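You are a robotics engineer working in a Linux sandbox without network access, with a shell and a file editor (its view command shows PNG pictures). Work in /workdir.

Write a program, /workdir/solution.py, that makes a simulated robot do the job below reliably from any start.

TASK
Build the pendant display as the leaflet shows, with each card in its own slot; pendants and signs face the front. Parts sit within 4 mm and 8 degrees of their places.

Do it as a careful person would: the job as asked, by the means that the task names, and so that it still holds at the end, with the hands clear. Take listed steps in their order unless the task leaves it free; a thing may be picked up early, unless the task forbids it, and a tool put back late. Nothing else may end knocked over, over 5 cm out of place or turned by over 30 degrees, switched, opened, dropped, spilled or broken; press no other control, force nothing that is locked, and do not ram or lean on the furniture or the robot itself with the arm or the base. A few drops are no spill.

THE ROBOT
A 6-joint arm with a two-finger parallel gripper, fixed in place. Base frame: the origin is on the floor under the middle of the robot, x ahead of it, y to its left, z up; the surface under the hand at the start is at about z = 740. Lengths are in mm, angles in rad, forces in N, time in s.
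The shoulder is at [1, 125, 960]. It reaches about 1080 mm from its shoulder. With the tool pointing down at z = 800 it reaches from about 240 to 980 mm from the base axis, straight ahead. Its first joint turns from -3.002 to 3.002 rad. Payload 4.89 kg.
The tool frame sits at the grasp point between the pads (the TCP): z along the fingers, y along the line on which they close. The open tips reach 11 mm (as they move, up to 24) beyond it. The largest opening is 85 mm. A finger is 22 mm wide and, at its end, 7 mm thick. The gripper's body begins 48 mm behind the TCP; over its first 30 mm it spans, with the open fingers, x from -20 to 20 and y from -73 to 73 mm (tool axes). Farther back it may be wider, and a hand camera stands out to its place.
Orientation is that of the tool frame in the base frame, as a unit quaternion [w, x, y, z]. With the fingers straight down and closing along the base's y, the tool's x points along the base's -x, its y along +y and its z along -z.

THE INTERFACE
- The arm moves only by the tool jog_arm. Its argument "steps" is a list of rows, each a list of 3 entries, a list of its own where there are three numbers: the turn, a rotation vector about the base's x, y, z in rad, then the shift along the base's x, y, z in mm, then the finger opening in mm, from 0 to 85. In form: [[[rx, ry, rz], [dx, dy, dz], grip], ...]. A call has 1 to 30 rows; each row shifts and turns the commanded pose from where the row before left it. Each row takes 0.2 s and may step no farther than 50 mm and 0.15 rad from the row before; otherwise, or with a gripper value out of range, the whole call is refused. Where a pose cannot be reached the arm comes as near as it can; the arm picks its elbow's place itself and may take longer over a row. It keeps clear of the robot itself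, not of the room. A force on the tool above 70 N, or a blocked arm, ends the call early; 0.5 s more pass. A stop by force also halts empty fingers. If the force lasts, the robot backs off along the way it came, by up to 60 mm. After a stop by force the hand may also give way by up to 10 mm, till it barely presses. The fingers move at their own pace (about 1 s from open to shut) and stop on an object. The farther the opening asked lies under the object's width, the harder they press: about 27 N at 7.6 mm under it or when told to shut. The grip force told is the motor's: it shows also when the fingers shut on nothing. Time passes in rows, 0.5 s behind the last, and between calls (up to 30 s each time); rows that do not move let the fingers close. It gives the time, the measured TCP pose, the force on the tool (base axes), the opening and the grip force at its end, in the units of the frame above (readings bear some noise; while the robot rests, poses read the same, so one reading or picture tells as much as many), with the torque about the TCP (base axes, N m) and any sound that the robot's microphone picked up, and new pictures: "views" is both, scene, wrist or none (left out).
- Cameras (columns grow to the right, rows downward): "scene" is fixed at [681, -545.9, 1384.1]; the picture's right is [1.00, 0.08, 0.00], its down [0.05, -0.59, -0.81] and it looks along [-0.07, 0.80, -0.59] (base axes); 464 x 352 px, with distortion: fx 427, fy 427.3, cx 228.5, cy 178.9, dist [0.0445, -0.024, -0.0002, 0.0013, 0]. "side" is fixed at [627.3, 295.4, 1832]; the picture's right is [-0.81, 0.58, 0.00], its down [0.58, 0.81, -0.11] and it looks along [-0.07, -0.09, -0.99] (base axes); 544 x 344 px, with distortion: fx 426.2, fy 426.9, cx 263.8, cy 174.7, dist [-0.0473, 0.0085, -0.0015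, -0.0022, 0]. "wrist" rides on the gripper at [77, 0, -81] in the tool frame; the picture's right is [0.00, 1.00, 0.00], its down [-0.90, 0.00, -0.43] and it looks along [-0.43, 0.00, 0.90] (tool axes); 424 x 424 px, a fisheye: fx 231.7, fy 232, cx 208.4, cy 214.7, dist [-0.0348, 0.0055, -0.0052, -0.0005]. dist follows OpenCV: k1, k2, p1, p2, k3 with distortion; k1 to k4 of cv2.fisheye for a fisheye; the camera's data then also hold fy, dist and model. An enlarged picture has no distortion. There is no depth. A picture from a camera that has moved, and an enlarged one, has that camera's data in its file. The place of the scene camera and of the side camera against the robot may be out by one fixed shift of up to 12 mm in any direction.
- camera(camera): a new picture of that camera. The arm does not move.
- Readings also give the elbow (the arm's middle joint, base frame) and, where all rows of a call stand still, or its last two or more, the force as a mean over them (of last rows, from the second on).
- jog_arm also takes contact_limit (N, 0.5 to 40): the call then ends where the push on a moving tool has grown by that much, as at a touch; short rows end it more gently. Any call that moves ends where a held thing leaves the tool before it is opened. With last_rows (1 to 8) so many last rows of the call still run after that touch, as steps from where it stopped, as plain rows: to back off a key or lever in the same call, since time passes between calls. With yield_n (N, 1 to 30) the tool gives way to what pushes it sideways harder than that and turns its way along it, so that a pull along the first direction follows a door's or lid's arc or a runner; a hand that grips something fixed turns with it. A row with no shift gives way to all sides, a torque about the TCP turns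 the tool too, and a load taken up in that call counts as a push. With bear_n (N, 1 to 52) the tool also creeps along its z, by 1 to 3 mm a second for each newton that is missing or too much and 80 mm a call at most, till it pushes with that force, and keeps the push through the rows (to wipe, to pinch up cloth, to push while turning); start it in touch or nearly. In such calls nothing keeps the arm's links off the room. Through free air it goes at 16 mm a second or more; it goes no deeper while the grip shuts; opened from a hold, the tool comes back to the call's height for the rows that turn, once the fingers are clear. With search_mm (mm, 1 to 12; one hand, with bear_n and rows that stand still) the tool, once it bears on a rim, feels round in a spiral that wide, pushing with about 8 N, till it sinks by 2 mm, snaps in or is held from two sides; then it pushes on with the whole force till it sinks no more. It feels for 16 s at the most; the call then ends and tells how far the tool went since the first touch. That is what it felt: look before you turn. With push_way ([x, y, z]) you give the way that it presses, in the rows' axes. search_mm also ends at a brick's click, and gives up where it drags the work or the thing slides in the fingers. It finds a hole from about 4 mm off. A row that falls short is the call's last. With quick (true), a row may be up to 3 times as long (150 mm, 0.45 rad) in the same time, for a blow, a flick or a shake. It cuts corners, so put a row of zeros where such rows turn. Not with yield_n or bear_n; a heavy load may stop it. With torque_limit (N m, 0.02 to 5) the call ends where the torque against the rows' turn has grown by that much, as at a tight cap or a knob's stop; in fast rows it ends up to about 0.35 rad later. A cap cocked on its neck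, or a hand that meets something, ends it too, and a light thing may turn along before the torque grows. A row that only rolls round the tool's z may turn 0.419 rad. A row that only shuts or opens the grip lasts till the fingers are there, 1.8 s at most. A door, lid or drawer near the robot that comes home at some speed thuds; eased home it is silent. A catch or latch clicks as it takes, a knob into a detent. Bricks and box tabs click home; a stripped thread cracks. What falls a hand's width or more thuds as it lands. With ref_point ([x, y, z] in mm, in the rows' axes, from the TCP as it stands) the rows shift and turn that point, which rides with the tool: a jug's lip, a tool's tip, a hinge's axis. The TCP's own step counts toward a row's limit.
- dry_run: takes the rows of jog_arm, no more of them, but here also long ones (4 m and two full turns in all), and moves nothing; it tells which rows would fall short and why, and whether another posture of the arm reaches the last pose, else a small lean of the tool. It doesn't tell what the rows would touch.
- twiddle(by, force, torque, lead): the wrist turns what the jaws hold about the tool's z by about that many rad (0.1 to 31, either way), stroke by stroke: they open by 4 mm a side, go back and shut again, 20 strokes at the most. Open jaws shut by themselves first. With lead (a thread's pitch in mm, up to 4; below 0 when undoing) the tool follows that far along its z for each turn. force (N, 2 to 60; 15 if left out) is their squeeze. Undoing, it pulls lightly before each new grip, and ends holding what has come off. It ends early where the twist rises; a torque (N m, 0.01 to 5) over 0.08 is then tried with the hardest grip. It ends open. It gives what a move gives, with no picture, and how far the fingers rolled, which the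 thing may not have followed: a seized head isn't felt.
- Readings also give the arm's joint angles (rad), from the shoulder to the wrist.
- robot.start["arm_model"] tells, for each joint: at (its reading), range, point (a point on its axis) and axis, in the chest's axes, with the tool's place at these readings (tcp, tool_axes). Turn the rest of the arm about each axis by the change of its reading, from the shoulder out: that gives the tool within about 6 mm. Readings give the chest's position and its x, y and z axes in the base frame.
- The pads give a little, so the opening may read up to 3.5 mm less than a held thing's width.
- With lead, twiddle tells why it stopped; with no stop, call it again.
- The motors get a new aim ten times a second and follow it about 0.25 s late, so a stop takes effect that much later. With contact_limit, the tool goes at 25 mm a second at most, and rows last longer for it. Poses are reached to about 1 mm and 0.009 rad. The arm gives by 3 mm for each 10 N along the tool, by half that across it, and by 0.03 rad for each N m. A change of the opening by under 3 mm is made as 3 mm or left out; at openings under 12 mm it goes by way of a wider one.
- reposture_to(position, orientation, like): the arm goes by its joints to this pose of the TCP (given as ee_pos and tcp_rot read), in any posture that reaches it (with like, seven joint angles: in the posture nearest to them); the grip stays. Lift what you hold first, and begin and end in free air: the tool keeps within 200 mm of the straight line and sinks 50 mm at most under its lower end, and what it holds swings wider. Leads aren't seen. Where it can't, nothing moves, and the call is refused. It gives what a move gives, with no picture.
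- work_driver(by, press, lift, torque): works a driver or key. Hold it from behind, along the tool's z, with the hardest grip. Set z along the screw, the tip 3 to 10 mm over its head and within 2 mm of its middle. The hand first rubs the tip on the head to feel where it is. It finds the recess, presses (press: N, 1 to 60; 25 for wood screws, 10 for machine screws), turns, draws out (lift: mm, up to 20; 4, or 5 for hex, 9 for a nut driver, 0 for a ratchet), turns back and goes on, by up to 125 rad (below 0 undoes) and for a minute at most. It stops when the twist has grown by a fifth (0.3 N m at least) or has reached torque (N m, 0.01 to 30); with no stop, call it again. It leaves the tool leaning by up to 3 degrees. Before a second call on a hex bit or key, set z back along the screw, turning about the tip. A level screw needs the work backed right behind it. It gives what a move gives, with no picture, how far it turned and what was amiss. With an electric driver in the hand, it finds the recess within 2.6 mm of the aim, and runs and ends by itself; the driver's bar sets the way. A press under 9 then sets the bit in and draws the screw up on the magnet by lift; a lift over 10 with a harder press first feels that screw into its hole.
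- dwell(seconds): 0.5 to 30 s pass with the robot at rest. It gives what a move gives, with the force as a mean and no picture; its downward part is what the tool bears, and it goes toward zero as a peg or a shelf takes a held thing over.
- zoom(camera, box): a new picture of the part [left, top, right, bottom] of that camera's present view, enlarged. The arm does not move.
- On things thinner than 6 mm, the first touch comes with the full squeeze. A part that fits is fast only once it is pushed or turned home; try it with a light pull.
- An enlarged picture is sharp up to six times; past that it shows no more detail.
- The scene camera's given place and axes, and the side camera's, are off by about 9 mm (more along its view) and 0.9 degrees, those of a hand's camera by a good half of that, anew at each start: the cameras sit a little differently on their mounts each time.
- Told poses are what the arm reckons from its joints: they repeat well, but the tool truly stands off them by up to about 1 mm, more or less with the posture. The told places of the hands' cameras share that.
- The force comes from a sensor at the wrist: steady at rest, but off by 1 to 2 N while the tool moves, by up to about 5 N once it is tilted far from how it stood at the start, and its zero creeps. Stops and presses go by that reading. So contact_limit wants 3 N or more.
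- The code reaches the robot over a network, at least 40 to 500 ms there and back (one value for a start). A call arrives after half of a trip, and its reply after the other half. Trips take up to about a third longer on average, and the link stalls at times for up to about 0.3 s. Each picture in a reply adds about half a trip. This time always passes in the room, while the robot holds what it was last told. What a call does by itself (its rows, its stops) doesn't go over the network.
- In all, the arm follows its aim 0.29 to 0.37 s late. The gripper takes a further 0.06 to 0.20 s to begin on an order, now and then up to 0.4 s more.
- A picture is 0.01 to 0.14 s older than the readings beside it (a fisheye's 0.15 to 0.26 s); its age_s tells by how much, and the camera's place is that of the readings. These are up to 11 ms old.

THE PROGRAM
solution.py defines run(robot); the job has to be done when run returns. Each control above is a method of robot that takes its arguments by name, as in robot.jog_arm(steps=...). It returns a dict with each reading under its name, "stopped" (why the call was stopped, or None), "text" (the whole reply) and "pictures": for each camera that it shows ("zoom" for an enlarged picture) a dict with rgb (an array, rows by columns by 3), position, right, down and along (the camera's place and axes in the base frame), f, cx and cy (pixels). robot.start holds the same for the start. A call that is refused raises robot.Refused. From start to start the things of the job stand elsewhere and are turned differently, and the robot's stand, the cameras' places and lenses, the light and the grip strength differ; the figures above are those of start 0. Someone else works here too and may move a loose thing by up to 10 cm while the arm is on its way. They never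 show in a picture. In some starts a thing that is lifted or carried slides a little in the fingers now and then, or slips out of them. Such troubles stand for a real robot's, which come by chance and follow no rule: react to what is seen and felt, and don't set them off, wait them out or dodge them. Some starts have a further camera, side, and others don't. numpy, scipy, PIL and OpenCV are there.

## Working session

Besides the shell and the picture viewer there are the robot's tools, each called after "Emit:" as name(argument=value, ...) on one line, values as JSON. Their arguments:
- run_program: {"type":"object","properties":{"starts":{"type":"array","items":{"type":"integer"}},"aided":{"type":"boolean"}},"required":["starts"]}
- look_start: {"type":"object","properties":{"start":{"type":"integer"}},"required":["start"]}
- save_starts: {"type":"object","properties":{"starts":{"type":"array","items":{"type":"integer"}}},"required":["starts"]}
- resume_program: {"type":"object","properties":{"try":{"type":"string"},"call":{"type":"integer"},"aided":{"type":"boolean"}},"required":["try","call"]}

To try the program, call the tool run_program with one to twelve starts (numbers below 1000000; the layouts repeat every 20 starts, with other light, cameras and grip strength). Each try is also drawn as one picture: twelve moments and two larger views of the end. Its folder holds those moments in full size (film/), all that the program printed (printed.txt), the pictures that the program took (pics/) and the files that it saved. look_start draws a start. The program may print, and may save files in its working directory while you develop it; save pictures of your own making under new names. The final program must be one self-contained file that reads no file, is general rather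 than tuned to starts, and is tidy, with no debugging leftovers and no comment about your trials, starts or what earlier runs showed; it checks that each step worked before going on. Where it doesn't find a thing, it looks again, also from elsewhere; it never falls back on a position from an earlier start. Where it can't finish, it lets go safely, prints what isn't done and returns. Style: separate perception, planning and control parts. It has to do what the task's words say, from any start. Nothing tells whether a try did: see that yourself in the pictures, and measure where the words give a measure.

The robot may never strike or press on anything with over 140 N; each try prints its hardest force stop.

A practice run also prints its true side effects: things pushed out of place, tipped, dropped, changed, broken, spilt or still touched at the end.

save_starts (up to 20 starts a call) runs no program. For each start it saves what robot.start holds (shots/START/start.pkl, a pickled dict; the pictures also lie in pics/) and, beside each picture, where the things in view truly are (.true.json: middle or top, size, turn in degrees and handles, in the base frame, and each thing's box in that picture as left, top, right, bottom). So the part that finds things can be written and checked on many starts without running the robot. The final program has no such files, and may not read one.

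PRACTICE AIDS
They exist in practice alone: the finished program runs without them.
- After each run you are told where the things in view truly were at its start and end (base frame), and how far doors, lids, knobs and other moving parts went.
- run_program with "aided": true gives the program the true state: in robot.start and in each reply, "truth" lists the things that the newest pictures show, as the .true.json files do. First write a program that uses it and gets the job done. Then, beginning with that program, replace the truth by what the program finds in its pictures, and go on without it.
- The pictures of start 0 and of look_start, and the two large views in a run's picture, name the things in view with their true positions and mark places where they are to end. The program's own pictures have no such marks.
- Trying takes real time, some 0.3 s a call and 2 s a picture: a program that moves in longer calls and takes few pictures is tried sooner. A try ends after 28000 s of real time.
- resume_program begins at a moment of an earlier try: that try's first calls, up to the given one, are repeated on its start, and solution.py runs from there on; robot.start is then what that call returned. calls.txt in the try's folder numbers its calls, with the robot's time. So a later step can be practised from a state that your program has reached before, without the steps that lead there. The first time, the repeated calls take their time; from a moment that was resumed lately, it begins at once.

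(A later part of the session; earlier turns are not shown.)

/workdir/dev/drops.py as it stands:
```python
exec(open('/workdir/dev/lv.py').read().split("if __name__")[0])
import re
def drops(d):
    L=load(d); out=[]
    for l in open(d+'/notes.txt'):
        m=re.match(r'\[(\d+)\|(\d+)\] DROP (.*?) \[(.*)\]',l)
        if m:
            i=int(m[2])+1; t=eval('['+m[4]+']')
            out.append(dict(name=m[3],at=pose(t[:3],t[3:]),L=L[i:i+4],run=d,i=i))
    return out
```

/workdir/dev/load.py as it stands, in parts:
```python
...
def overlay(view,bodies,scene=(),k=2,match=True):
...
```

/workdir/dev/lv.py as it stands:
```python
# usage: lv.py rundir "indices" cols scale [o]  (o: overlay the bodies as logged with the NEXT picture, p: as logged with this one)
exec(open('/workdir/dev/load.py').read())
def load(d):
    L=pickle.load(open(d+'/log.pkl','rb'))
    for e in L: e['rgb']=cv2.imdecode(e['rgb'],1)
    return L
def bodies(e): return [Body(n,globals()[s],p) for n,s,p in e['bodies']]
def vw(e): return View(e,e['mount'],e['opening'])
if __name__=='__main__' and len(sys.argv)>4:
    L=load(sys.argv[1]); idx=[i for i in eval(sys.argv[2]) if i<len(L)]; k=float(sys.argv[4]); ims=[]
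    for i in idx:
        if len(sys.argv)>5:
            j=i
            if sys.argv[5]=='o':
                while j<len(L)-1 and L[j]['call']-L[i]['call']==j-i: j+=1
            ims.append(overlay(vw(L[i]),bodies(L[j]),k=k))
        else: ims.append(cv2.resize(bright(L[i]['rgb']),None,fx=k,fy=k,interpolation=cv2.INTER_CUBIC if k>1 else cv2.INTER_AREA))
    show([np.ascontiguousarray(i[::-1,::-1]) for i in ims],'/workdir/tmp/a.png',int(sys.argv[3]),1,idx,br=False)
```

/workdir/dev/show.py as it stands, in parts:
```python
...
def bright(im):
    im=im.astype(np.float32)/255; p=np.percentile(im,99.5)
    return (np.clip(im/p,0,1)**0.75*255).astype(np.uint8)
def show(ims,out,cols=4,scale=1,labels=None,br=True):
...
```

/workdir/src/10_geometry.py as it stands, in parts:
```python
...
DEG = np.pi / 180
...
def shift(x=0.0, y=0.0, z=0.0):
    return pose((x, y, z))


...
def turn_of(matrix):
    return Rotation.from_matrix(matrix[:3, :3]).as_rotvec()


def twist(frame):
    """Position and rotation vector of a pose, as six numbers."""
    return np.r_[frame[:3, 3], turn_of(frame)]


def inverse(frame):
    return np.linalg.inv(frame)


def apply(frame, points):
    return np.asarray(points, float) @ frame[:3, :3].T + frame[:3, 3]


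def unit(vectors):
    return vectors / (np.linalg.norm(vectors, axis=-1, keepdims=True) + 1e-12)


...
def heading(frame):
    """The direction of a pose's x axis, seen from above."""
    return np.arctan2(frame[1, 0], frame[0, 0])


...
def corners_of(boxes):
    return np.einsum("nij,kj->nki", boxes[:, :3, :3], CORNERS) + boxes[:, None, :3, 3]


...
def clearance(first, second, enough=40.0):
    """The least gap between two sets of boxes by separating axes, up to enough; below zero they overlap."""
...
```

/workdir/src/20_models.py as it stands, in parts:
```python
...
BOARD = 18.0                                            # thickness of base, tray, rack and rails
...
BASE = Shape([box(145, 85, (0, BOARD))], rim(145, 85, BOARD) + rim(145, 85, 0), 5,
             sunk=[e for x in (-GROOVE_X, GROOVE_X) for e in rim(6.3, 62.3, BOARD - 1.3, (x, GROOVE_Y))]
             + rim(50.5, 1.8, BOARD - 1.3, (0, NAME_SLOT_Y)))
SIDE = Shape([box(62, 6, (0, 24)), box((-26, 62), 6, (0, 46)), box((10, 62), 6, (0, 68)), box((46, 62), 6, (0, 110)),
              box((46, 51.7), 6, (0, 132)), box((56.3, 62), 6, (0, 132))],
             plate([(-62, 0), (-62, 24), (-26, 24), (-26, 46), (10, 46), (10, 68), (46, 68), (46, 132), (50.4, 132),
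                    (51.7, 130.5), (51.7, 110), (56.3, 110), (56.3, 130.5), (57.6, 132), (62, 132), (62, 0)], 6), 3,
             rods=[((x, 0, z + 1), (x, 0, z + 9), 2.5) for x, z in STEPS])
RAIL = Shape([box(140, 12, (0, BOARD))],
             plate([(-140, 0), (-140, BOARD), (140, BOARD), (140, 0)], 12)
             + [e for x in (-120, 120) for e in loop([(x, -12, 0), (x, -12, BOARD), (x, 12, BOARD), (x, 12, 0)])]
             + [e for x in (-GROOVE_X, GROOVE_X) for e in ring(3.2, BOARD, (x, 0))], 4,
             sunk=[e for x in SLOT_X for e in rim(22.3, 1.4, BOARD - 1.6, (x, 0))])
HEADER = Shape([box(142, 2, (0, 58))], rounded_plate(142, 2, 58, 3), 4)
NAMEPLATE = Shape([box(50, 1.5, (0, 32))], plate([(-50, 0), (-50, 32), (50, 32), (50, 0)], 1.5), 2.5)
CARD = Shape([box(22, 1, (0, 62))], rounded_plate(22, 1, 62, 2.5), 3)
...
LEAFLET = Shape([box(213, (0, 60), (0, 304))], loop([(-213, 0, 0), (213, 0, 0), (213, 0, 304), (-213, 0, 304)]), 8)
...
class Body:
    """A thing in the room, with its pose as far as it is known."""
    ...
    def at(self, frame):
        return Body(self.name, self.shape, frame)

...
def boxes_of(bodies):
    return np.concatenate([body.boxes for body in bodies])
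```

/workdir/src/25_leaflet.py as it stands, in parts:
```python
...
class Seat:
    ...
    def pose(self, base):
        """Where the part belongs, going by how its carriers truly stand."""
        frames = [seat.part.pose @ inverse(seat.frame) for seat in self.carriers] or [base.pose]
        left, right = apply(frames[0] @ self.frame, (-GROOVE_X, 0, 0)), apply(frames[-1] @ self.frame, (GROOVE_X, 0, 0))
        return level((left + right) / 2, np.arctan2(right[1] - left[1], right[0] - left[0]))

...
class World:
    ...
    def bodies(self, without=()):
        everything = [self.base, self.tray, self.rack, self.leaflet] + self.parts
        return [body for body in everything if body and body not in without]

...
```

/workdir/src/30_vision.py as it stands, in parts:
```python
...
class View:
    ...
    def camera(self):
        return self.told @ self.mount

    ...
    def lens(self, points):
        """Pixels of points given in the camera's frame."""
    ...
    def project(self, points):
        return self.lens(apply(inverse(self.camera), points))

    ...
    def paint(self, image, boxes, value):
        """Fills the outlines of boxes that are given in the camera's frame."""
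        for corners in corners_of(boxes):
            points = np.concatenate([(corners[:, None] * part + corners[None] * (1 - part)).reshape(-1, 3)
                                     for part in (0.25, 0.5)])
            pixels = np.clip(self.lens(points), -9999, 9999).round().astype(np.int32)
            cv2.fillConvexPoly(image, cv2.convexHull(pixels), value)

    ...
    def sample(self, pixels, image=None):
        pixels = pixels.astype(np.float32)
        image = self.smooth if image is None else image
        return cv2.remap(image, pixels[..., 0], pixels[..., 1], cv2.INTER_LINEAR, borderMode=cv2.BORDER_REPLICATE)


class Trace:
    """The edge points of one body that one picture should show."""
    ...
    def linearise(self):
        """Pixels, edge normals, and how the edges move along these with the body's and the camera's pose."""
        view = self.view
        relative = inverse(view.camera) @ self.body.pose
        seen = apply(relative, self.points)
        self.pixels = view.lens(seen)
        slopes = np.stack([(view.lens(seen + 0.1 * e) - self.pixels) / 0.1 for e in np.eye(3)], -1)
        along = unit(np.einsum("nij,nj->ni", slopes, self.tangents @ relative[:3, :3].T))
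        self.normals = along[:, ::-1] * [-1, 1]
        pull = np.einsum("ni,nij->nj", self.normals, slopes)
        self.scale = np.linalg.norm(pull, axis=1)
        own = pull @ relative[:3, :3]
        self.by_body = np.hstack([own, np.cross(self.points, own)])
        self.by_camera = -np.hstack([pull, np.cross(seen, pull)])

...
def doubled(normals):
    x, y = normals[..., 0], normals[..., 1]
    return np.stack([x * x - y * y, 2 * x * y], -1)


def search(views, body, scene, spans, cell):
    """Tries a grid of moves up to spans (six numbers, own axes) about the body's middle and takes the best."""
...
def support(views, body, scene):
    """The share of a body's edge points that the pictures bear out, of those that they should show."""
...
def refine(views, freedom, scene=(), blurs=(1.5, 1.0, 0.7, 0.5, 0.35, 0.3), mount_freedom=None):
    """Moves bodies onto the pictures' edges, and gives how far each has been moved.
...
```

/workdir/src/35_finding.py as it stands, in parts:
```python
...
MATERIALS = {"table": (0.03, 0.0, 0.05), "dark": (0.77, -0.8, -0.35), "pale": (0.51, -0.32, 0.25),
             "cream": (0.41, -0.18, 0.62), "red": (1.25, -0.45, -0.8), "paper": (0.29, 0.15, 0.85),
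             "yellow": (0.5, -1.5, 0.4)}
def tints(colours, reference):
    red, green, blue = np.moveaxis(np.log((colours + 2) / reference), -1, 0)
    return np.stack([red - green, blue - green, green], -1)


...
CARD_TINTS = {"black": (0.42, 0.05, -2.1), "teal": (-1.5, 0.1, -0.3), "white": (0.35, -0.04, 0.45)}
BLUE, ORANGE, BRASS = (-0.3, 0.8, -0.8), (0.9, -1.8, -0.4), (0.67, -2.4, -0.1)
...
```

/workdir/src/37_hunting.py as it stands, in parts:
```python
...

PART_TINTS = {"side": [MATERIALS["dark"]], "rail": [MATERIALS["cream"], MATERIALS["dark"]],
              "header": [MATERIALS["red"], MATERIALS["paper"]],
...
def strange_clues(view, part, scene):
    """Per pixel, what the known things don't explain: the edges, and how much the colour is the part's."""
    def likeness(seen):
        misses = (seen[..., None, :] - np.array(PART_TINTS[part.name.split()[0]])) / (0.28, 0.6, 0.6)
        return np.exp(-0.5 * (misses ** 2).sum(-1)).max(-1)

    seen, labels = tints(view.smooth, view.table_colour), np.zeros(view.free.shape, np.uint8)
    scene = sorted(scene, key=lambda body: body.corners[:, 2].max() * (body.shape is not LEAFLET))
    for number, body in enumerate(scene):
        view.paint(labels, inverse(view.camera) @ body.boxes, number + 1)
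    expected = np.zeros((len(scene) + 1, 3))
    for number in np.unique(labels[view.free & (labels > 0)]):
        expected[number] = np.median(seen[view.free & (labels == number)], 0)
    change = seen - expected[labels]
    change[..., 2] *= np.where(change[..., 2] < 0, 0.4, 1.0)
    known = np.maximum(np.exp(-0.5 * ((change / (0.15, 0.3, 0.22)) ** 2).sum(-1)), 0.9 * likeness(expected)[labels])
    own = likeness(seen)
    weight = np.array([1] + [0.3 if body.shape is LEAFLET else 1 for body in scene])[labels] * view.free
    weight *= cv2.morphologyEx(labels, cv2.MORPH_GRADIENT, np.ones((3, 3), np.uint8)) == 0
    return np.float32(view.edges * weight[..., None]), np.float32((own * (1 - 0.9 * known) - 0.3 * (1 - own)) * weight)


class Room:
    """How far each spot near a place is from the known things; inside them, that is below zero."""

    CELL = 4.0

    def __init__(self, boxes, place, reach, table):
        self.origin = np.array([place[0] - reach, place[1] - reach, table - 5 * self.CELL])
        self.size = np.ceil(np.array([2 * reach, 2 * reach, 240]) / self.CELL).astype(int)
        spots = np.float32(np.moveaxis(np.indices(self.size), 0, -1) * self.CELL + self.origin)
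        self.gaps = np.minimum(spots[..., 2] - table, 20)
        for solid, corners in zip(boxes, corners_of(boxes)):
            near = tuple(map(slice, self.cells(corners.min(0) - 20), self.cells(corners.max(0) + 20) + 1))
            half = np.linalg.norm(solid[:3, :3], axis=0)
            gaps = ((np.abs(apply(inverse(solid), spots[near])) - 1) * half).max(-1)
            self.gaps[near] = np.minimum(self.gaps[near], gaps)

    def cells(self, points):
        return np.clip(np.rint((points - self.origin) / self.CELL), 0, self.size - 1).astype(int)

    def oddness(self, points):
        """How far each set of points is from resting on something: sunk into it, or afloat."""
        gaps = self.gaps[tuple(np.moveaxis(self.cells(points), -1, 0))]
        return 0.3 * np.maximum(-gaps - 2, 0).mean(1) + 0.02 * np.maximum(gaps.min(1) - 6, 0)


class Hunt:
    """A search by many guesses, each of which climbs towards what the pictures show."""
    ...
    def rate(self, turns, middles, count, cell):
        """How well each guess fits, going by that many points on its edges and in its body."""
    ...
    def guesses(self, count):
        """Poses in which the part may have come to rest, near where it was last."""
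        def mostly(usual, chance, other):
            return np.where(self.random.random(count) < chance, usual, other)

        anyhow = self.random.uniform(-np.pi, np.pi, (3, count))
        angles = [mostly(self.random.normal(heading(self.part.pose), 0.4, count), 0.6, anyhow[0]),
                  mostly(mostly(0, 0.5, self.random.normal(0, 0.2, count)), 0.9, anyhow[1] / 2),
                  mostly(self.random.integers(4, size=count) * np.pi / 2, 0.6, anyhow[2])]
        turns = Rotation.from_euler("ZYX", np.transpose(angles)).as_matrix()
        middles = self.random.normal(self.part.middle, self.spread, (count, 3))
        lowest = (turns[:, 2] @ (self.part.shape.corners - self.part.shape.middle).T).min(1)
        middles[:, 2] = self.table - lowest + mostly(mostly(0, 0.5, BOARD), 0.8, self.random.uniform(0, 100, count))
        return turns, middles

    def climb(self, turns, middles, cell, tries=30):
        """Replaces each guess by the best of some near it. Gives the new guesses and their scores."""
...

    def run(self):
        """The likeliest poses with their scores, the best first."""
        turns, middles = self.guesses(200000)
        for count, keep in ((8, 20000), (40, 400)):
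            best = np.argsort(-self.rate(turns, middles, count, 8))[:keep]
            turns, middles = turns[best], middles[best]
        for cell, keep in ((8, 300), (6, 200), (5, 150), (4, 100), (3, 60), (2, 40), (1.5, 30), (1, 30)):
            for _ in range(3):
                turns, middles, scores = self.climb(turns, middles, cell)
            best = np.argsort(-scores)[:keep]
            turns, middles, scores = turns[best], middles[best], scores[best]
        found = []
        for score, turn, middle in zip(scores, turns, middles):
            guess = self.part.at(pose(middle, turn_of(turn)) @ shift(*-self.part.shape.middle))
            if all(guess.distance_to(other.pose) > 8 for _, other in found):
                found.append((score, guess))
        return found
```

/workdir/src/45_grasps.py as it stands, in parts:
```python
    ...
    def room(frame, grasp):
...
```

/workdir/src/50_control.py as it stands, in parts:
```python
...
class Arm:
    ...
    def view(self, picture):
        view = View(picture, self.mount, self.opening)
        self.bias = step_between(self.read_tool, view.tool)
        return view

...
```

View /workdir/tmp/a.png

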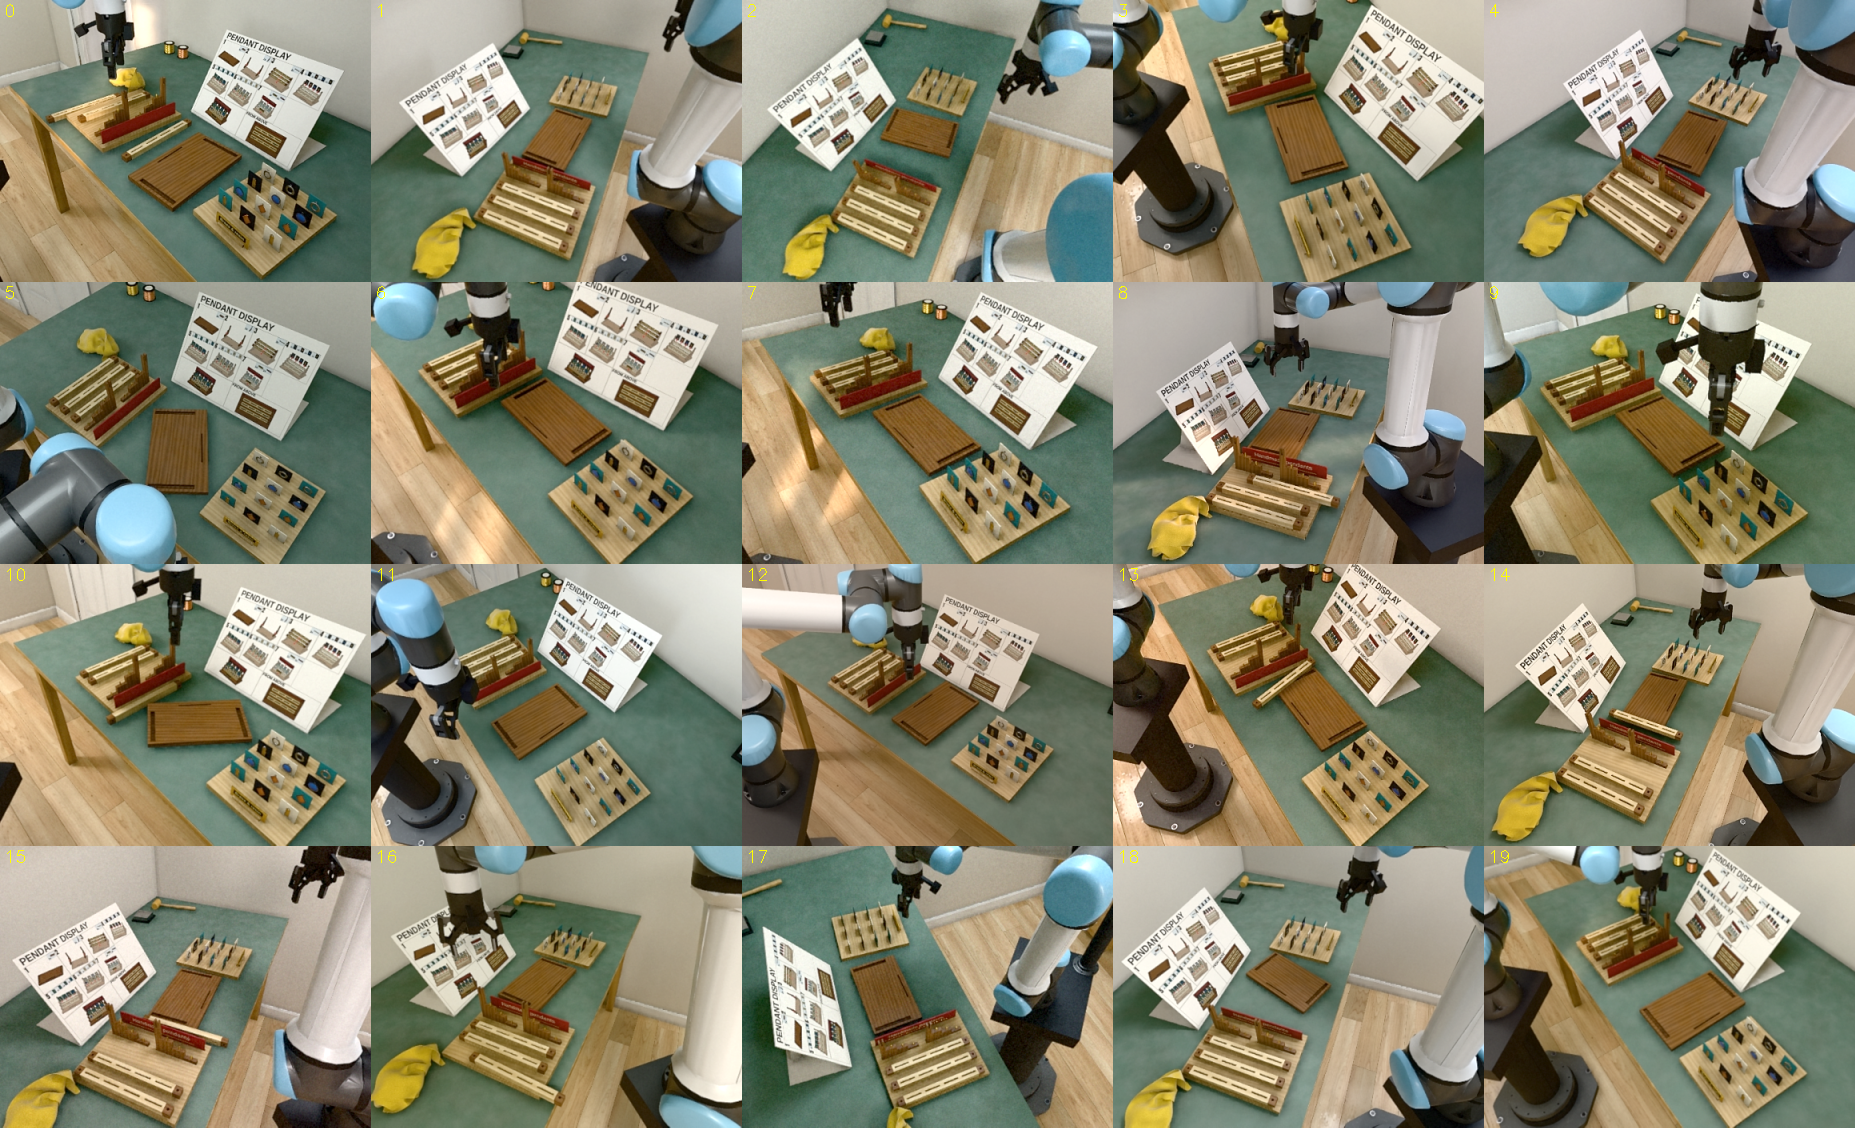

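```bash
cd /workdir; python3 - <<'E'
import re
p='src/37_hunting.py'; s=open(p).read()
s=s.replace('''"rail": [MATERIALS["cream"], MATERIALS["dark"]],''','''"rail": [MATERIALS["cream"]],''')
old=s[s.index("    own = likeness(seen)"):s.index("class Room")]
new='''    own = likeness(seen)
    weight = np.array([1] + [0.3 if body.shape is LEAFLET else 1 for body in scene])[labels] * view.free
    explained = cv2.morphologyEx(labels, cv2.MORPH_GRADIENT, np.ones((3, 3), np.uint8))
    for body in scene:
        for pixel in view.project(apply(body.pose, Trace(view, body, scene).points)):
            cv2.circle(explained, np.rint(pixel).astype(int).tolist(), 2, 1, -1)
    weight *= explained == 0
    edge_weight = weight * (0.3 + 0.7 * cv2.dilate(np.float32(own), np.ones((5, 5), np.uint8)))
    return np.float32(view.edges * edge_weight[..., None]), np.float32((own * (1 - known) - 0.3 * (1 - own)) * weight)


'''
s=s.replace(old,new)
s=s.replace("0.9 * likeness(expected)[labels])","likeness(expected)[labels])")
old=s[s.index("        anyhow = self"):s.index("        turns = Rotation.from_euler")]
new='''        anyhow = self.random.uniform(-np.pi, np.pi, (3, count))
        quarters = self.random.integers(4, size=(2, count)) * np.pi / 2
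        tumbled = mostly(quarters[0] * (self.part.shape in (SIDE, CARD)), 0.6, anyhow[1] / 2)
        angles = [mostly(self.random.normal(heading(self.part.pose), 0.4, count), 0.6, anyhow[0]),
                  mostly(mostly(0, 0.5, self.random.normal(0, 0.2, count)), 0.75, tumbled),
                  mostly(quarters[1], 0.65, anyhow[2])]
'''
s=s.replace(old,new)
old=s[s.index("    def run(self)"):]
new='''    def varied(self, turns, middles, scores, count):
        """The best guesses, of which no two lie in nearly the same place."""
        order = np.argsort(-scores)
        spots = self.inner[:3] @ turns[order].transpose(0, 2, 1) + middles[order, None]
        firsts = np.unique(np.floor(spots.reshape(-1, 9) / 25), axis=0, return_index=True)[1]
        best = order[np.sort(firsts)[:count]]
        return turns[best], middles[best], scores[best]

    def run(self):
        """The likeliest poses with their scores, the best first."""
        turns, middles = self.guesses(300000)
        for count, keep in ((8, 25000), (40, 400)):
            turns, middles, scores = self.varied(turns, middles, self.rate(turns, middles, count, 8), keep)
        for cell, keep in ((8, 300), (6, 200), (5, 150), (4, 100), (3, 80), (2, 60), (1.5, 40), (1, 40)):
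            for _ in range(3):
                turns, middles, scores = self.climb(turns, middles, cell)
            turns, middles, scores = self.varied(turns, middles, scores, keep)
        return [(score, self.part.at(pose(middle, turn_of(turn)) @ shift(*-self.part.shape.middle)))
                for score, turn, middle in zip(scores, turns, middles)]
'''
s=s.replace(old,new)
open(p,'w').write(s)
E
cat > tmp/t23.py <<'E'
exec(open('/workdir/dev/drops.py').read())
ims=[];lab=[]
for k in eval(sys.argv[1]):
    extra=[]
    for D in drops(f'runs/012_start{k}'):
        views=[vw(e) for e in D['L']]; scene=bodies(D['L'][0])+extra; table=scene[0].pose[2,3]
        sh={'side':SIDE,'rail':RAIL,'header':HEADER,'nameplate':NAMEPLATE}.get(D['name'],CARD)
        t0=time.time(); part=Body(D['name'],sh,D['at']); H=Hunt(views,part,scene,table,60); found=H.run(); dt=time.time()-t0
        fits=[]
        for sc,g in found[:16]:
            refine(views,{g:(2,2,2,0.05,0.05,0.05)},scene); fits.append((sc,support(views,g,scene),clearance(g.boxes,boxes_of(scene)),g))
        sc,su,cl,g=max(fits,key=lambda f:f[0]+1.5*f[1])
        T=[t for e in D['L'] for t in e['truth'] or []]; t=min(T,key=lambda t:np.linalg.norm(t['centre']-g.middle))
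        oth=[f for f in fits if np.linalg.norm(f[3].middle-g.middle)>12]; o=max(oth,key=lambda f:f[0]+1.5*f[1]) if oth else (0,0)
        print(k,D['i'],D['name'][:9],'%.0f+%.0fs'%(dt,time.time()-t0-dt),'%.2f/%.2f'%(sc,su),'other %.2f/%.2f'%o[:2],'cl %.1f'%cl,t['name'][:9],(t['centre']-g.middle).round(),t['tilt'],round(np.arccos(g.pose[2,2])/DEG),flush=True)
        extra.append(g)
        if (k,D['i'])==(17,21): extra.pop()
        if np.abs(t['centre']-g.middle).max()<3 and su>0.6: continue
        v=views[1]; c=np.clip(v.project(g.middle).astype(int),90,334); sl=lambda im,k:im[int(k*(c[1]-90)):int(k*(c[1]-90))+int(180*k),int(k*(c[0]-90)):int(k*(c[0]-90))+int(180*k)]
        col=np.clip(128+H.clues[1][1]*160,0,255).astype(np.uint8)
        ims+=[sl(overlay(v,[g],scene,k=1.5),1.5),cv2.resize(np.dstack([sl(col,1)]*3),(270,270))]; lab+=[f"{k}.{D['i']}",'']
if ims: show(ims,'tmp/a%s.png'%sys.argv[2],6,1,lab,br=False)
E
(OMP_NUM_THREADS=1 python3 tmp/t23.py "[17]" 1 > tmp/o1.txt 2>&1 &  OMP_NUM_THREADS=1 python3 tmp/t23.py "[18,19]" 2 > tmp/o2.txt 2>&1; wait); cat tmp/o1.txt tmp/o2.txt
```

```text
17 15 nameplate 12+2s 0.82/0.87 other 0.63/0.58 cl -0.5 brass nam [0. 1. 0.] 14 14
17 21 black rin 13+1s 0.57/0.82 other 0.43/0.55 cl 0.2 display b [  5. -66. -41.] 0 179
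17 27 teal ring 14+1s 0.71/0.95 other 0.37/0.66 cl 1.0 ring pend [-0.  1. -1.] 90 90
17 33 white rin 13+1s 1.54/0.98 other 1.09/0.49 cl 0.9 ring pend [-0.  1. -1.] 90 90
17 40 side 14+2s 0.59/0.50 other 0.54/0.51 cl -1.4 display b [-23. -39. -71.] 0 88
17 47 side 14+2s 0.42/0.72 other 0.39/0.39 cl -2.8 stepped s [-1.  0.  1.] 4 4
17 55 rail 14+3s 1.02/0.70 other 0.92/0.76 cl 0.6 slotted r [-20.  -1.  -7.] 22 22
17 63 rail 12+3s 1.00/0.70 other 0.98/0.69 cl -2.1 slotted r [10.  7.  1.] 15 14
18 15 nameplate 11+2s 1.17/0.95 other 0.71/0.44 cl 8.2 brass nam [0. 0. 0.] 90 90
18 21 black rin 12+1s 1.21/0.89 other 0.78/0.83 cl -2.5 round pen [ -6. -44.  17.] 7 90
18 27 teal ring 14+1s 0.57/0.89 other 0.38/0.51 cl -4.4 ring pend [ 1. -0.  1.] 90 91
18 33 white rin 13+1s 1.97/0.98 other 1.25/0.55 cl 0.7 ring pend [ 1.  0. -1.] 90 90
18 40 side 14+3s 0.43/0.65 other 0.39/0.36 cl -1.1 stepped s [ 0.  1. -0.] 0 1
18 47 side 14+2s 0.54/0.40 other 0.53/0.40 cl -23.4 header si [ 50. -17.  16.] 6 128
18 55 rail 14+3s 1.25/0.79 other 1.19/0.58 cl -0.7 slotted r [1. 0. 0.] 0 1
19 15 nameplate 12+2s 1.24/0.78 other 0.78/0.48 cl -3.7 brass nam [ 0. -0. -2.] 67 68
19 21 black rin 13+1s 1.61/0.94 other 0.86/0.54 cl -4.0 display b [ 7. 26. -9.] 0 89
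19 27 teal ring 13+1s 0.75/0.92 other 0.44/0.50 cl -3.9 ring pend [-1. -0. -0.] 90 90
19 33 white rin 14+1s 0.85/0.93 other 0.64/0.53 cl -1.3 ring pend [-0. -0. -1.] 90 90
19 40 side 13+3s 0.80/0.74 other 0.43/0.45 cl -4.5 stepped s [-0. -1. -0.] 44 44
19 47 side 13+2s 0.74/0.80 other 0.50/0.34 cl -6.6 stepped s [-0. -0. -1.] 52 52
19 55 rail 13+3s 0.70/0.69 other 0.65/0.70 cl -3.8 slotted r [ 9.  8. -0.] 90 94
19 65 header 14+2s 1.12/0.86 other 0.99/0.76 cl -1.3 header si [-1. -0. -1.] 90 90
```

```bash
cd /workdir; cat tmp/t24.py; cat > tmp/t27.py <<'E'
exec(open('/workdir/dev/drops.py').read())
ims=[];lab=[]
for k,i in ((17,40),(18,47),(17,55)):
    D=[d for d in drops(f'runs/012_start{k}') if d['i']==i][0]
    print(k,i,twist(D['at']),[(t['centre'],t['tilt']) for t in D['L'][1]['truth'] if 'side' in t['name']])
    for e in D['L']: ims.append(e['rgb'][40:400,32:392]); lab.append(f'{k}.{i}')
show(ims,'tmp/a.png',4,1.1,lab)
E
python3 tmp/t27.py
```

```text
exec(open('/workdir/dev/drops.py').read())
ims=[];lab=[]
for k,i in ((17,40),(17,47),(18,40),(18,47)):
    D=[d for d in drops(f'runs/012_start{k}') if d['i']==i][0]
    views=[vw(e) for e in D['L']]; scene=bodies(D['L'][0]); table=scene[0].pose[2,3]
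    part=Body('side',SIDE,D['at']); H=Hunt(views,part,scene,table,50)
    T=[t for e in D['L'] for t in e['truth'] or [] if 'side' in t['name']]; t=min(T,key=lambda t:np.linalg.norm((t['centre']-part.middle)[:2]))
    R=Rotation.from_euler('ZYX',[[(t['yaw']+90)*DEG,a*t['tilt']*DEG,b*t['tilt']*DEG] for a,b in((0,0),(1,0),(-1,0),(0,1),(0,-1))]).as_matrix(); M=np.tile(t['centre'],(5,1)).astype(float)
    out=[]
    for cell in (8,4,2,1):
        for _ in range(3): R,M,s=H.climb(R,M,min(cell,2))
        out.append(H.rate(R,M,48,cell).max())
    j=s.argmax(); g=part.at(pose(M[j],turn_of(R[j]))@shift(*-SIDE.middle)); refine(views,{g:(2,2,2,.05,.05,.05)},scene)
    print(k,i,t['tilt'],np.round(out,2),support(views,g,scene),(t['centre']-g.middle).round(),(g.middle-part.middle).round())
    for v in views:
        c=np.clip(v.project(g.middle).astype(int),90,334); sl=lambda im,k:im[int(k*(c[1]-90)):int(k*(c[1]-90))+int(180*k),int(k*(c[0]-90)):int(k*(c[0]-90))+int(180*k)]
        ims.append(sl(overlay(v,[g],scene,k=1.5),1.5)); lab.append(f'{k}.{i}')
show(ims,'tmp/a.png',4,1,lab,br=False)
17 40 [415.312 274.574 825.322   0.001   0.      0.777] [([338.0, 271.0, 824.0], 0), ([395.0, 363.0, 810.0], 0)]
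18 47 [508.968 319.606 827.673  -0.002   0.001  -0.108] [([665.0, 287.0, 824.0], 0), ([643.0, 364.0, 802.0], 90)]
17 55 [426.048 238.714 836.21   -0.008  -0.004  -0.213] [([355.0, 265.0, 796.0], 71), ([627.0, 117.0, 828.0], 4)]
```

View /workdir/tmp/a.png

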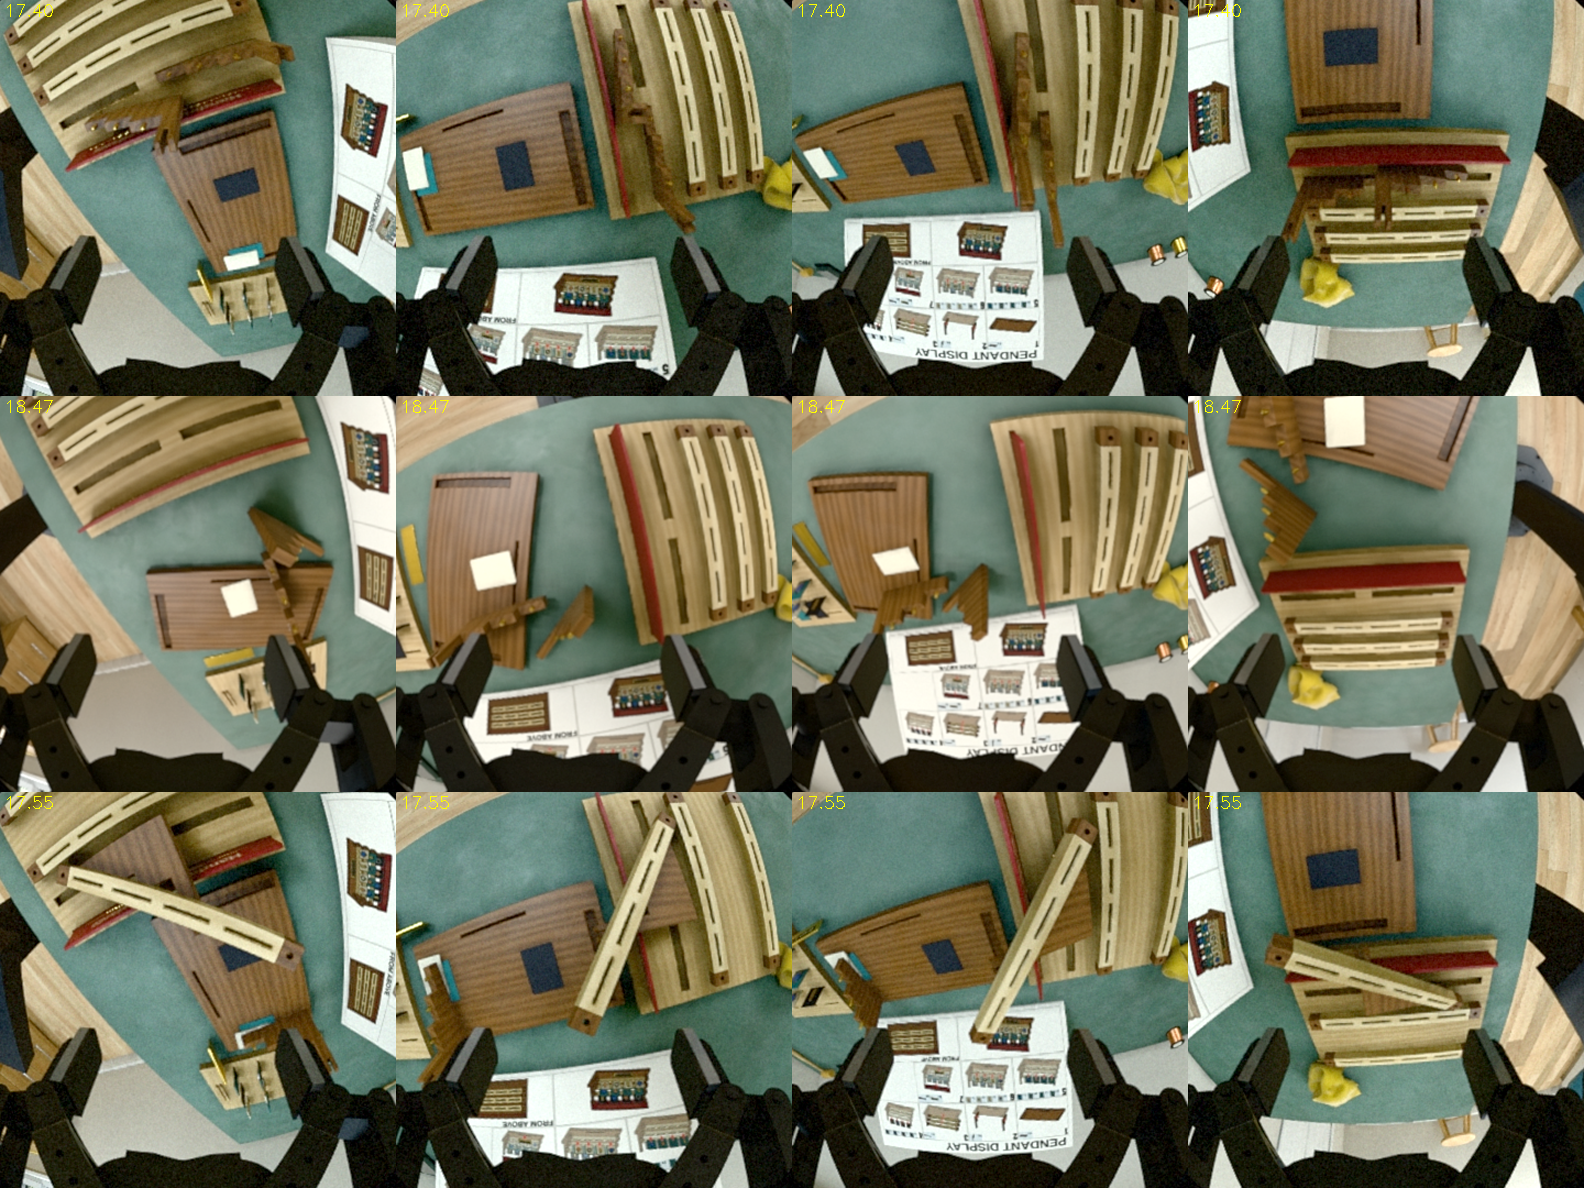

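```bash
cd /workdir; cat > src/37_hunting.py <<'E'


# ======================================================================
# Perception: finding a part that has fallen, whichever way it lies
# ======================================================================

PART_TINTS = {"side": [MATERIALS["dark"]], "rail": [MATERIALS["cream"]],
              "header": [MATERIALS["red"], MATERIALS["paper"]],
              "nameplate": [BRASS, (0.5, -1.2, 0.6), (0.4, -0.3, -1.4)],
              "black": [(0.2, 0.2, -1.5)], "teal": [CARD_TINTS["teal"]], "white": [(0.35, -0.04, 0.6)]}


def strange_clues(view, part, scene):
    """Per pixel, what the known things don't explain: the edges, and how much the colour is the part's."""
    def likeness(seen):
        misses = (seen[..., None, :] - np.array(PART_TINTS[part.name.split()[0]])) / (0.28, 0.6, 0.6)
        return np.exp(-0.5 * (misses ** 2).sum(-1)).max(-1)

    seen, labels = tints(view.smooth, view.table_colour), np.zeros(view.free.shape, np.uint8)
    scene = sorted(scene, key=lambda body: body.corners[:, 2].max() * (body.shape is not LEAFLET))
    for number, body in enumerate(scene):
        view.paint(labels, inverse(view.camera) @ body.boxes, number + 1)
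    expected = np.zeros((len(scene) + 1, 3))
    for number in np.unique(labels[view.free & (labels > 0)]):
        expected[number] = np.median(seen[view.free & (labels == number)], 0)
    change = seen - expected[labels]
    change[..., 2] *= np.where(change[..., 2] < 0, 0.4, 1.0)
    known = np.maximum(np.exp(-0.5 * ((change / (0.15, 0.3, 0.22)) ** 2).sum(-1)), likeness(expected)[labels])
    if part.shape is SIDE:
        known[np.array([False] + [body.shape in (BASE, SIDE) for body in scene])[labels]] = 1
    explained = cv2.morphologyEx(labels, cv2.MORPH_GRADIENT, np.ones((3, 3), np.uint8))
    for body in scene:
        for pixel in view.project(apply(body.pose, Trace(view, body, scene).points)):
            cv2.circle(explained, np.rint(pixel).astype(int).tolist(), 2, 1, -1)
    own = likeness(seen)
    weight = np.array([1] + [0.3 if body.shape is LEAFLET else 1 for body in scene])[labels] * view.free * (explained == 0)
    edge_weight = weight * (0.3 + 0.7 * cv2.dilate(np.float32(own), np.ones((5, 5), np.uint8)))
    return np.float32(view.edges * edge_weight[..., None]), np.float32((own * (1 - known) - 0.3 * (1 - own)) * weight)


class Room:
    """How far each spot near a place is from the known things; inside them, that is below zero."""

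    CELL = 4.0

    def __init__(self, boxes, place, reach, table):
        self.origin = np.array([place[0] - reach, place[1] - reach, table - 5 * self.CELL])
        self.size = np.ceil(np.array([2 * reach, 2 * reach, 240]) / self.CELL).astype(int)
        grid = np.float32(np.moveaxis(np.indices(self.size), 0, -1) * self.CELL + self.origin)
        self.gaps = np.minimum(grid[..., 2] - table, 20)
        for solid, corners in zip(boxes, corners_of(boxes)):
            near = tuple(map(slice, self.cells(corners.min(0) - 20), self.cells(corners.max(0) + 20) + 1))
            half = np.linalg.norm(solid[:3, :3], axis=0)
            gaps = ((np.abs(apply(inverse(solid), grid[near])) - 1) * half).max(-1)
            self.gaps[near] = np.minimum(self.gaps[near], gaps)

    def cells(self, points):
        return np.clip(np.rint((points - self.origin) / self.CELL), 0, self.size - 1).astype(int)

    def gaps_at(self, points):
        return self.gaps[tuple(np.moveaxis(self.cells(points), -1, 0))]

    def oddness(self, points):
        """How far each set of points is from resting on something: sunk into it, or afloat."""
        gaps = self.gaps_at(points)
        return 0.3 * np.maximum(-gaps - 2, 0).mean(1) + 0.02 * np.maximum(gaps.min(1) - 6, 0)


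class Hunt:
    """A search by many guesses, each of which climbs towards what the pictures show."""

    def __init__(self, views, part, scene, table, spread):
        self.views, self.part, self.table, self.spread, shape = views, part, table, spread, part.shape
        self.clues = [strange_clues(view, part, scene) for view in views]
        self.room = Room(boxes_of(scene), part.middle, 2.5 * spread + 150, table)
        self.random = np.random.default_rng(len(views))
        self.half = (shape.high - shape.low) / 2
        inner = self.random.uniform(np.maximum(shape.low, -120), np.minimum(shape.high, 120), (400, 3))
        inside = np.any([(np.abs(apply(inverse(b), inner)) < 1).all(1) for b in shape.boxes], 0)
        order = self.random.permutation(np.flatnonzero((shape.depths == 0) & (shape.radii == 0)))
        self.inner, self.rims = inner[inside] - shape.middle, shape.points[order] - shape.middle
        self.tangents = shape.tangents[order]

    def rate(self, turns, middles, count, cell):
        """How well each guess fits, going by that many points on its edges and in its body."""
        points = np.r_[self.inner[:count], self.rims[:count], self.rims[:count] + self.tangents[:count]]
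        faces = self.half.prod() / self.half
        clues = []
        for view, images in zip(self.views, self.clues):
            scale = view.focal[0] / np.linalg.norm(view.camera[:3, 3] - middles.mean(0))
            clues.append([cv2.GaussianBlur(image, (0, 0), max(0.5 * cell * scale, 0.5)) for image in images])
        scores = []
        for first in range(0, len(turns), 10000):
            axes, places = turns[first:first + 10000], middles[first:first + 10000]
            placed, score = points @ axes.transpose(0, 2, 1) + places[:, None], 0
            for view, (edges, colour) in zip(self.views, clues):
                inner, rims, ahead = np.split(view.lens(np.float32(apply(inverse(view.camera), placed))), 3, 1)
                area = np.abs(np.einsum("ni,nij->nj", unit(places - view.camera[:3, 3]), axes)) @ faces / faces.max()
                score += view.sample(inner, colour).mean(1) * np.sqrt(area)
                score -= (view.sample(rims, edges) * doubled(unit(ahead - rims))).sum(2).mean(1) * (1.5 + cell / 3)
            scores.append(score / len(self.views) - self.room.oddness(placed[:, :2 * count]))
        return np.concatenate(scores)

    def likely_spots(self, count):
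        """Spots near where the part was last, mostly those that show its colour from all sides."""
        places = self.random.normal(self.part.middle, 1.6 * self.spread, (600, 500, 3))
        places[..., 2] = self.table + self.random.exponential(50, places.shape[:2])
        colour = np.mean([view.sample(view.project(places), clue[1]) for view, clue in zip(self.views, self.clues)], 0)
        weights = ((np.maximum(colour, 0) + 0.03) ** 3 * (self.room.gaps_at(places) > -3)).ravel().astype(float)
        return self.random.choice(places.reshape(-1, 3), count, p=weights / weights.sum())

    def guesses(self, count):
        """Poses in which the part may have come to rest."""
        def mostly(usual, chance, other):
            return np.where(self.random.random(count) < chance, usual, other)

        anyhow = self.random.uniform(-np.pi, np.pi, (3, count))
        quarters = self.random.integers(4, size=(2, count)) * np.pi / 2
        tumbled = mostly(quarters[0] * (self.part.shape in (SIDE, CARD)), 0.6, anyhow[1] / 2)
        angles = [mostly(self.random.normal(heading(self.part.pose), 0.4, count), 0.5, anyhow[0]),
                  mostly(mostly(0, 0.5, self.random.normal(0, 0.2, count)), 0.75, tumbled),
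                  mostly(quarters[1], 0.65, anyhow[2])]
        turns = Rotation.from_euler("ZYX", np.transpose(angles)).as_matrix()
        middles = self.likely_spots(count) - np.einsum("nij,nj->ni", turns, self.random.choice(self.inner, count))
        middles[::3] = self.random.normal(self.part.middle, self.spread, middles[::3].shape)
        lowest = (turns[:, 2] @ (self.part.shape.corners - self.part.shape.middle).T).min(1)
        middles[:, 2] = self.table - lowest + mostly(mostly(0, 0.5, BOARD), 0.75, self.random.uniform(0, 110, count))
        return turns, middles

    def climb(self, turns, middles, cell, tries=30):
        """Replaces each guess by the best of some near it. Gives the new guesses and their scores."""
        levers = np.hypot(np.roll(self.half, 1), np.roll(self.half, 2))
        moves = self.random.normal(0, cell, (len(turns), tries, 6)) / np.r_[0.7, 0.7, 0.7, 0.7 * levers]
        moves *= self.random.random(moves.shape) < 0.4
        moves[:, 0] = 0
        places = (middles[:, None] + moves[..., :3] @ turns.transpose(0, 2, 1)).reshape(-1, 3)
        axes = np.repeat(turns, tries, 0) @ Rotation.from_rotvec(moves[..., 3:].reshape(-1, 3)).as_matrix()
        scores = self.rate(axes, places, 48, cell).reshape(-1, tries)
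        best = scores.argmax(1) + np.arange(len(turns)) * tries
        return axes[best], places[best], scores.max(1)

    def varied(self, turns, middles, scores, count):
        """The best guesses, of which no two lie in nearly the same place."""
        order = np.argsort(-scores)
        centres = np.floor(middles[order] / 20)
        shapes = np.rint(turns[order] * self.half ** 2 @ turns[order].transpose(0, 2, 1) * 2 / self.half.max() ** 2)
        firsts = np.unique(np.c_[centres, shapes.reshape(-1, 9)], axis=0, return_index=True)[1]
        if self.part.shape is SIDE:
            firsts = np.unique(np.c_[centres, np.rint(2 * turns[order]).reshape(-1, 9)], axis=0, return_index=True)[1]
        best = order[np.sort(firsts)[:count]]
        return turns[best], middles[best], scores[best]

    def run(self):
        """The likeliest poses with their scores, the best first."""
        turns, middles = self.guesses(300000)
        for count, keep in ((8, 25000), (40, 400)):
            turns, middles, scores = self.varied(turns, middles, self.rate(turns, middles, count, 8), keep)
        for cell, keep in ((8, 300), (6, 200), (5, 150), (4, 100), (3, 80), (2, 60), (1.5, 40), (1, 20)):
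            for _ in range(3):
                turns, middles, scores = self.climb(turns, middles, cell)
            turns, middles, scores = self.varied(turns, middles, scores, keep)
        return [(score, self.part.at(pose(middle, turn_of(turn)) @ shift(*-self.part.shape.middle)))
                for score, turn, middle in zip(scores, turns, middles)]
E
python3 - <<'E'
p='/workdir/tmp/t23.py'; s=open(p).read()
s=s.replace("for sc,g in found[:16]:\n            refine","for sc,g in found:\n            if sh in (RAIL,HEADER): search(views,g,scene,np.array([26,0,0,0,0,0]),1.3)\n            refine")
open(p,'w').write(s)
E
(OMP_NUM_THREADS=1 python3 tmp/t23.py "[17]" 1 > tmp/o1.txt 2>&1 &  OMP_NUM_THREADS=1 python3 tmp/t23.py "[18,19]" 2 > tmp/o2.txt 2>&1; wait); cat tmp/o1.txt tmp/o2.txt | grep -v -e black -e teal -e white
```

```text
17 15 nameplate 11+1s 0.87/0.87 other 0.78/0.64 cl -0.6 brass nam [-0.  1.  0.] 14 14
17 40 side 15+3s 0.53/0.50 other 0.53/0.48 cl -0.4 display b [-27. -34. -71.] 0 89
17 47 side 15+2s 0.47/0.71 other 0.45/0.55 cl -2.8 stepped s [-1.  0.  1.] 4 4
17 55 rail 13+3s 0.86/0.85 other 0.90/0.57 cl 0.9 slotted r [-1.  0. -1.] 22 22
17 63 rail 13+4s 0.86/0.69 other 0.75/0.66 cl -2.5 slotted r [ 1. -2. -7.] 15 115
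18 15 nameplate 12+2s 1.25/0.95 other 0.76/0.44 cl 8.2 brass nam [0. 0. 0.] 90 90
18 40 side 14+3s 0.64/0.50 other 0.65/0.47 cl -23.0 header si [-16. -11.  25.] 0 133
18 47 side 15+3s 0.71/0.75 other 0.54/0.43 cl 18.6 stepped s [ 0. -1.  0.] 90 90
18 55 rail 13+3s 1.20/0.61 other 0.98/0.64 cl -9.7 slotted r [ 2. -1.  6.] 0 70
19 15 nameplate 10+1s 1.39/0.79 other 1.03/0.63 cl -2.6 brass nam [-1.  0.  0.] 67 111
19 40 side 15+3s 0.77/0.74 other 0.54/0.43 cl -4.5 stepped s [-0. -1. -0.] 44 44
19 47 side 15+3s 0.64/0.80 other 0.44/0.39 cl -6.6 stepped s [-0. -0. -1.] 52 52
19 55 rail 14+3s 0.80/0.58 other 0.83/0.45 cl 40.0 stepped s [ 18. 181.  59.] 45 126
19 65 header 12+3s 1.06/0.86 other 0.90/0.75 cl -1.3 header si [-1. -0. -1.] 90 90
```

```bash
cd /workdir; cat > tmp/t27.py <<'E'
exec(open('/workdir/dev/drops.py').read())
ims=[];lab=[]
for k,i in eval(sys.argv[1]):
    D=[d for d in drops(f'runs/012_start{k}') if d['i']==i][0]
    views=[vw(e) for e in D['L']]; scene=bodies(D['L'][0])
    sh={'side':SIDE,'rail':RAIL,'header':HEADER,'nameplate':NAMEPLATE}.get(D['name'],CARD); part=Body(D['name'],sh,D['at'])
    for v in views[::3]:
        e,c=strange_clues(v,part,scene)
        ims+=[bright(v.rgb)[40:340,52:372],np.dstack([np.clip(128+c*160,0,255).astype(np.uint8)]*3)[40:340,52:372]]; lab+=[f'{k}.{i}','']
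show(ims,'tmp/a.png',4,1.1,lab,br=False)
E
python3 tmp/t27.py "[(17,40),(18,40),(19,55)]"
```

```text
(no output)
```

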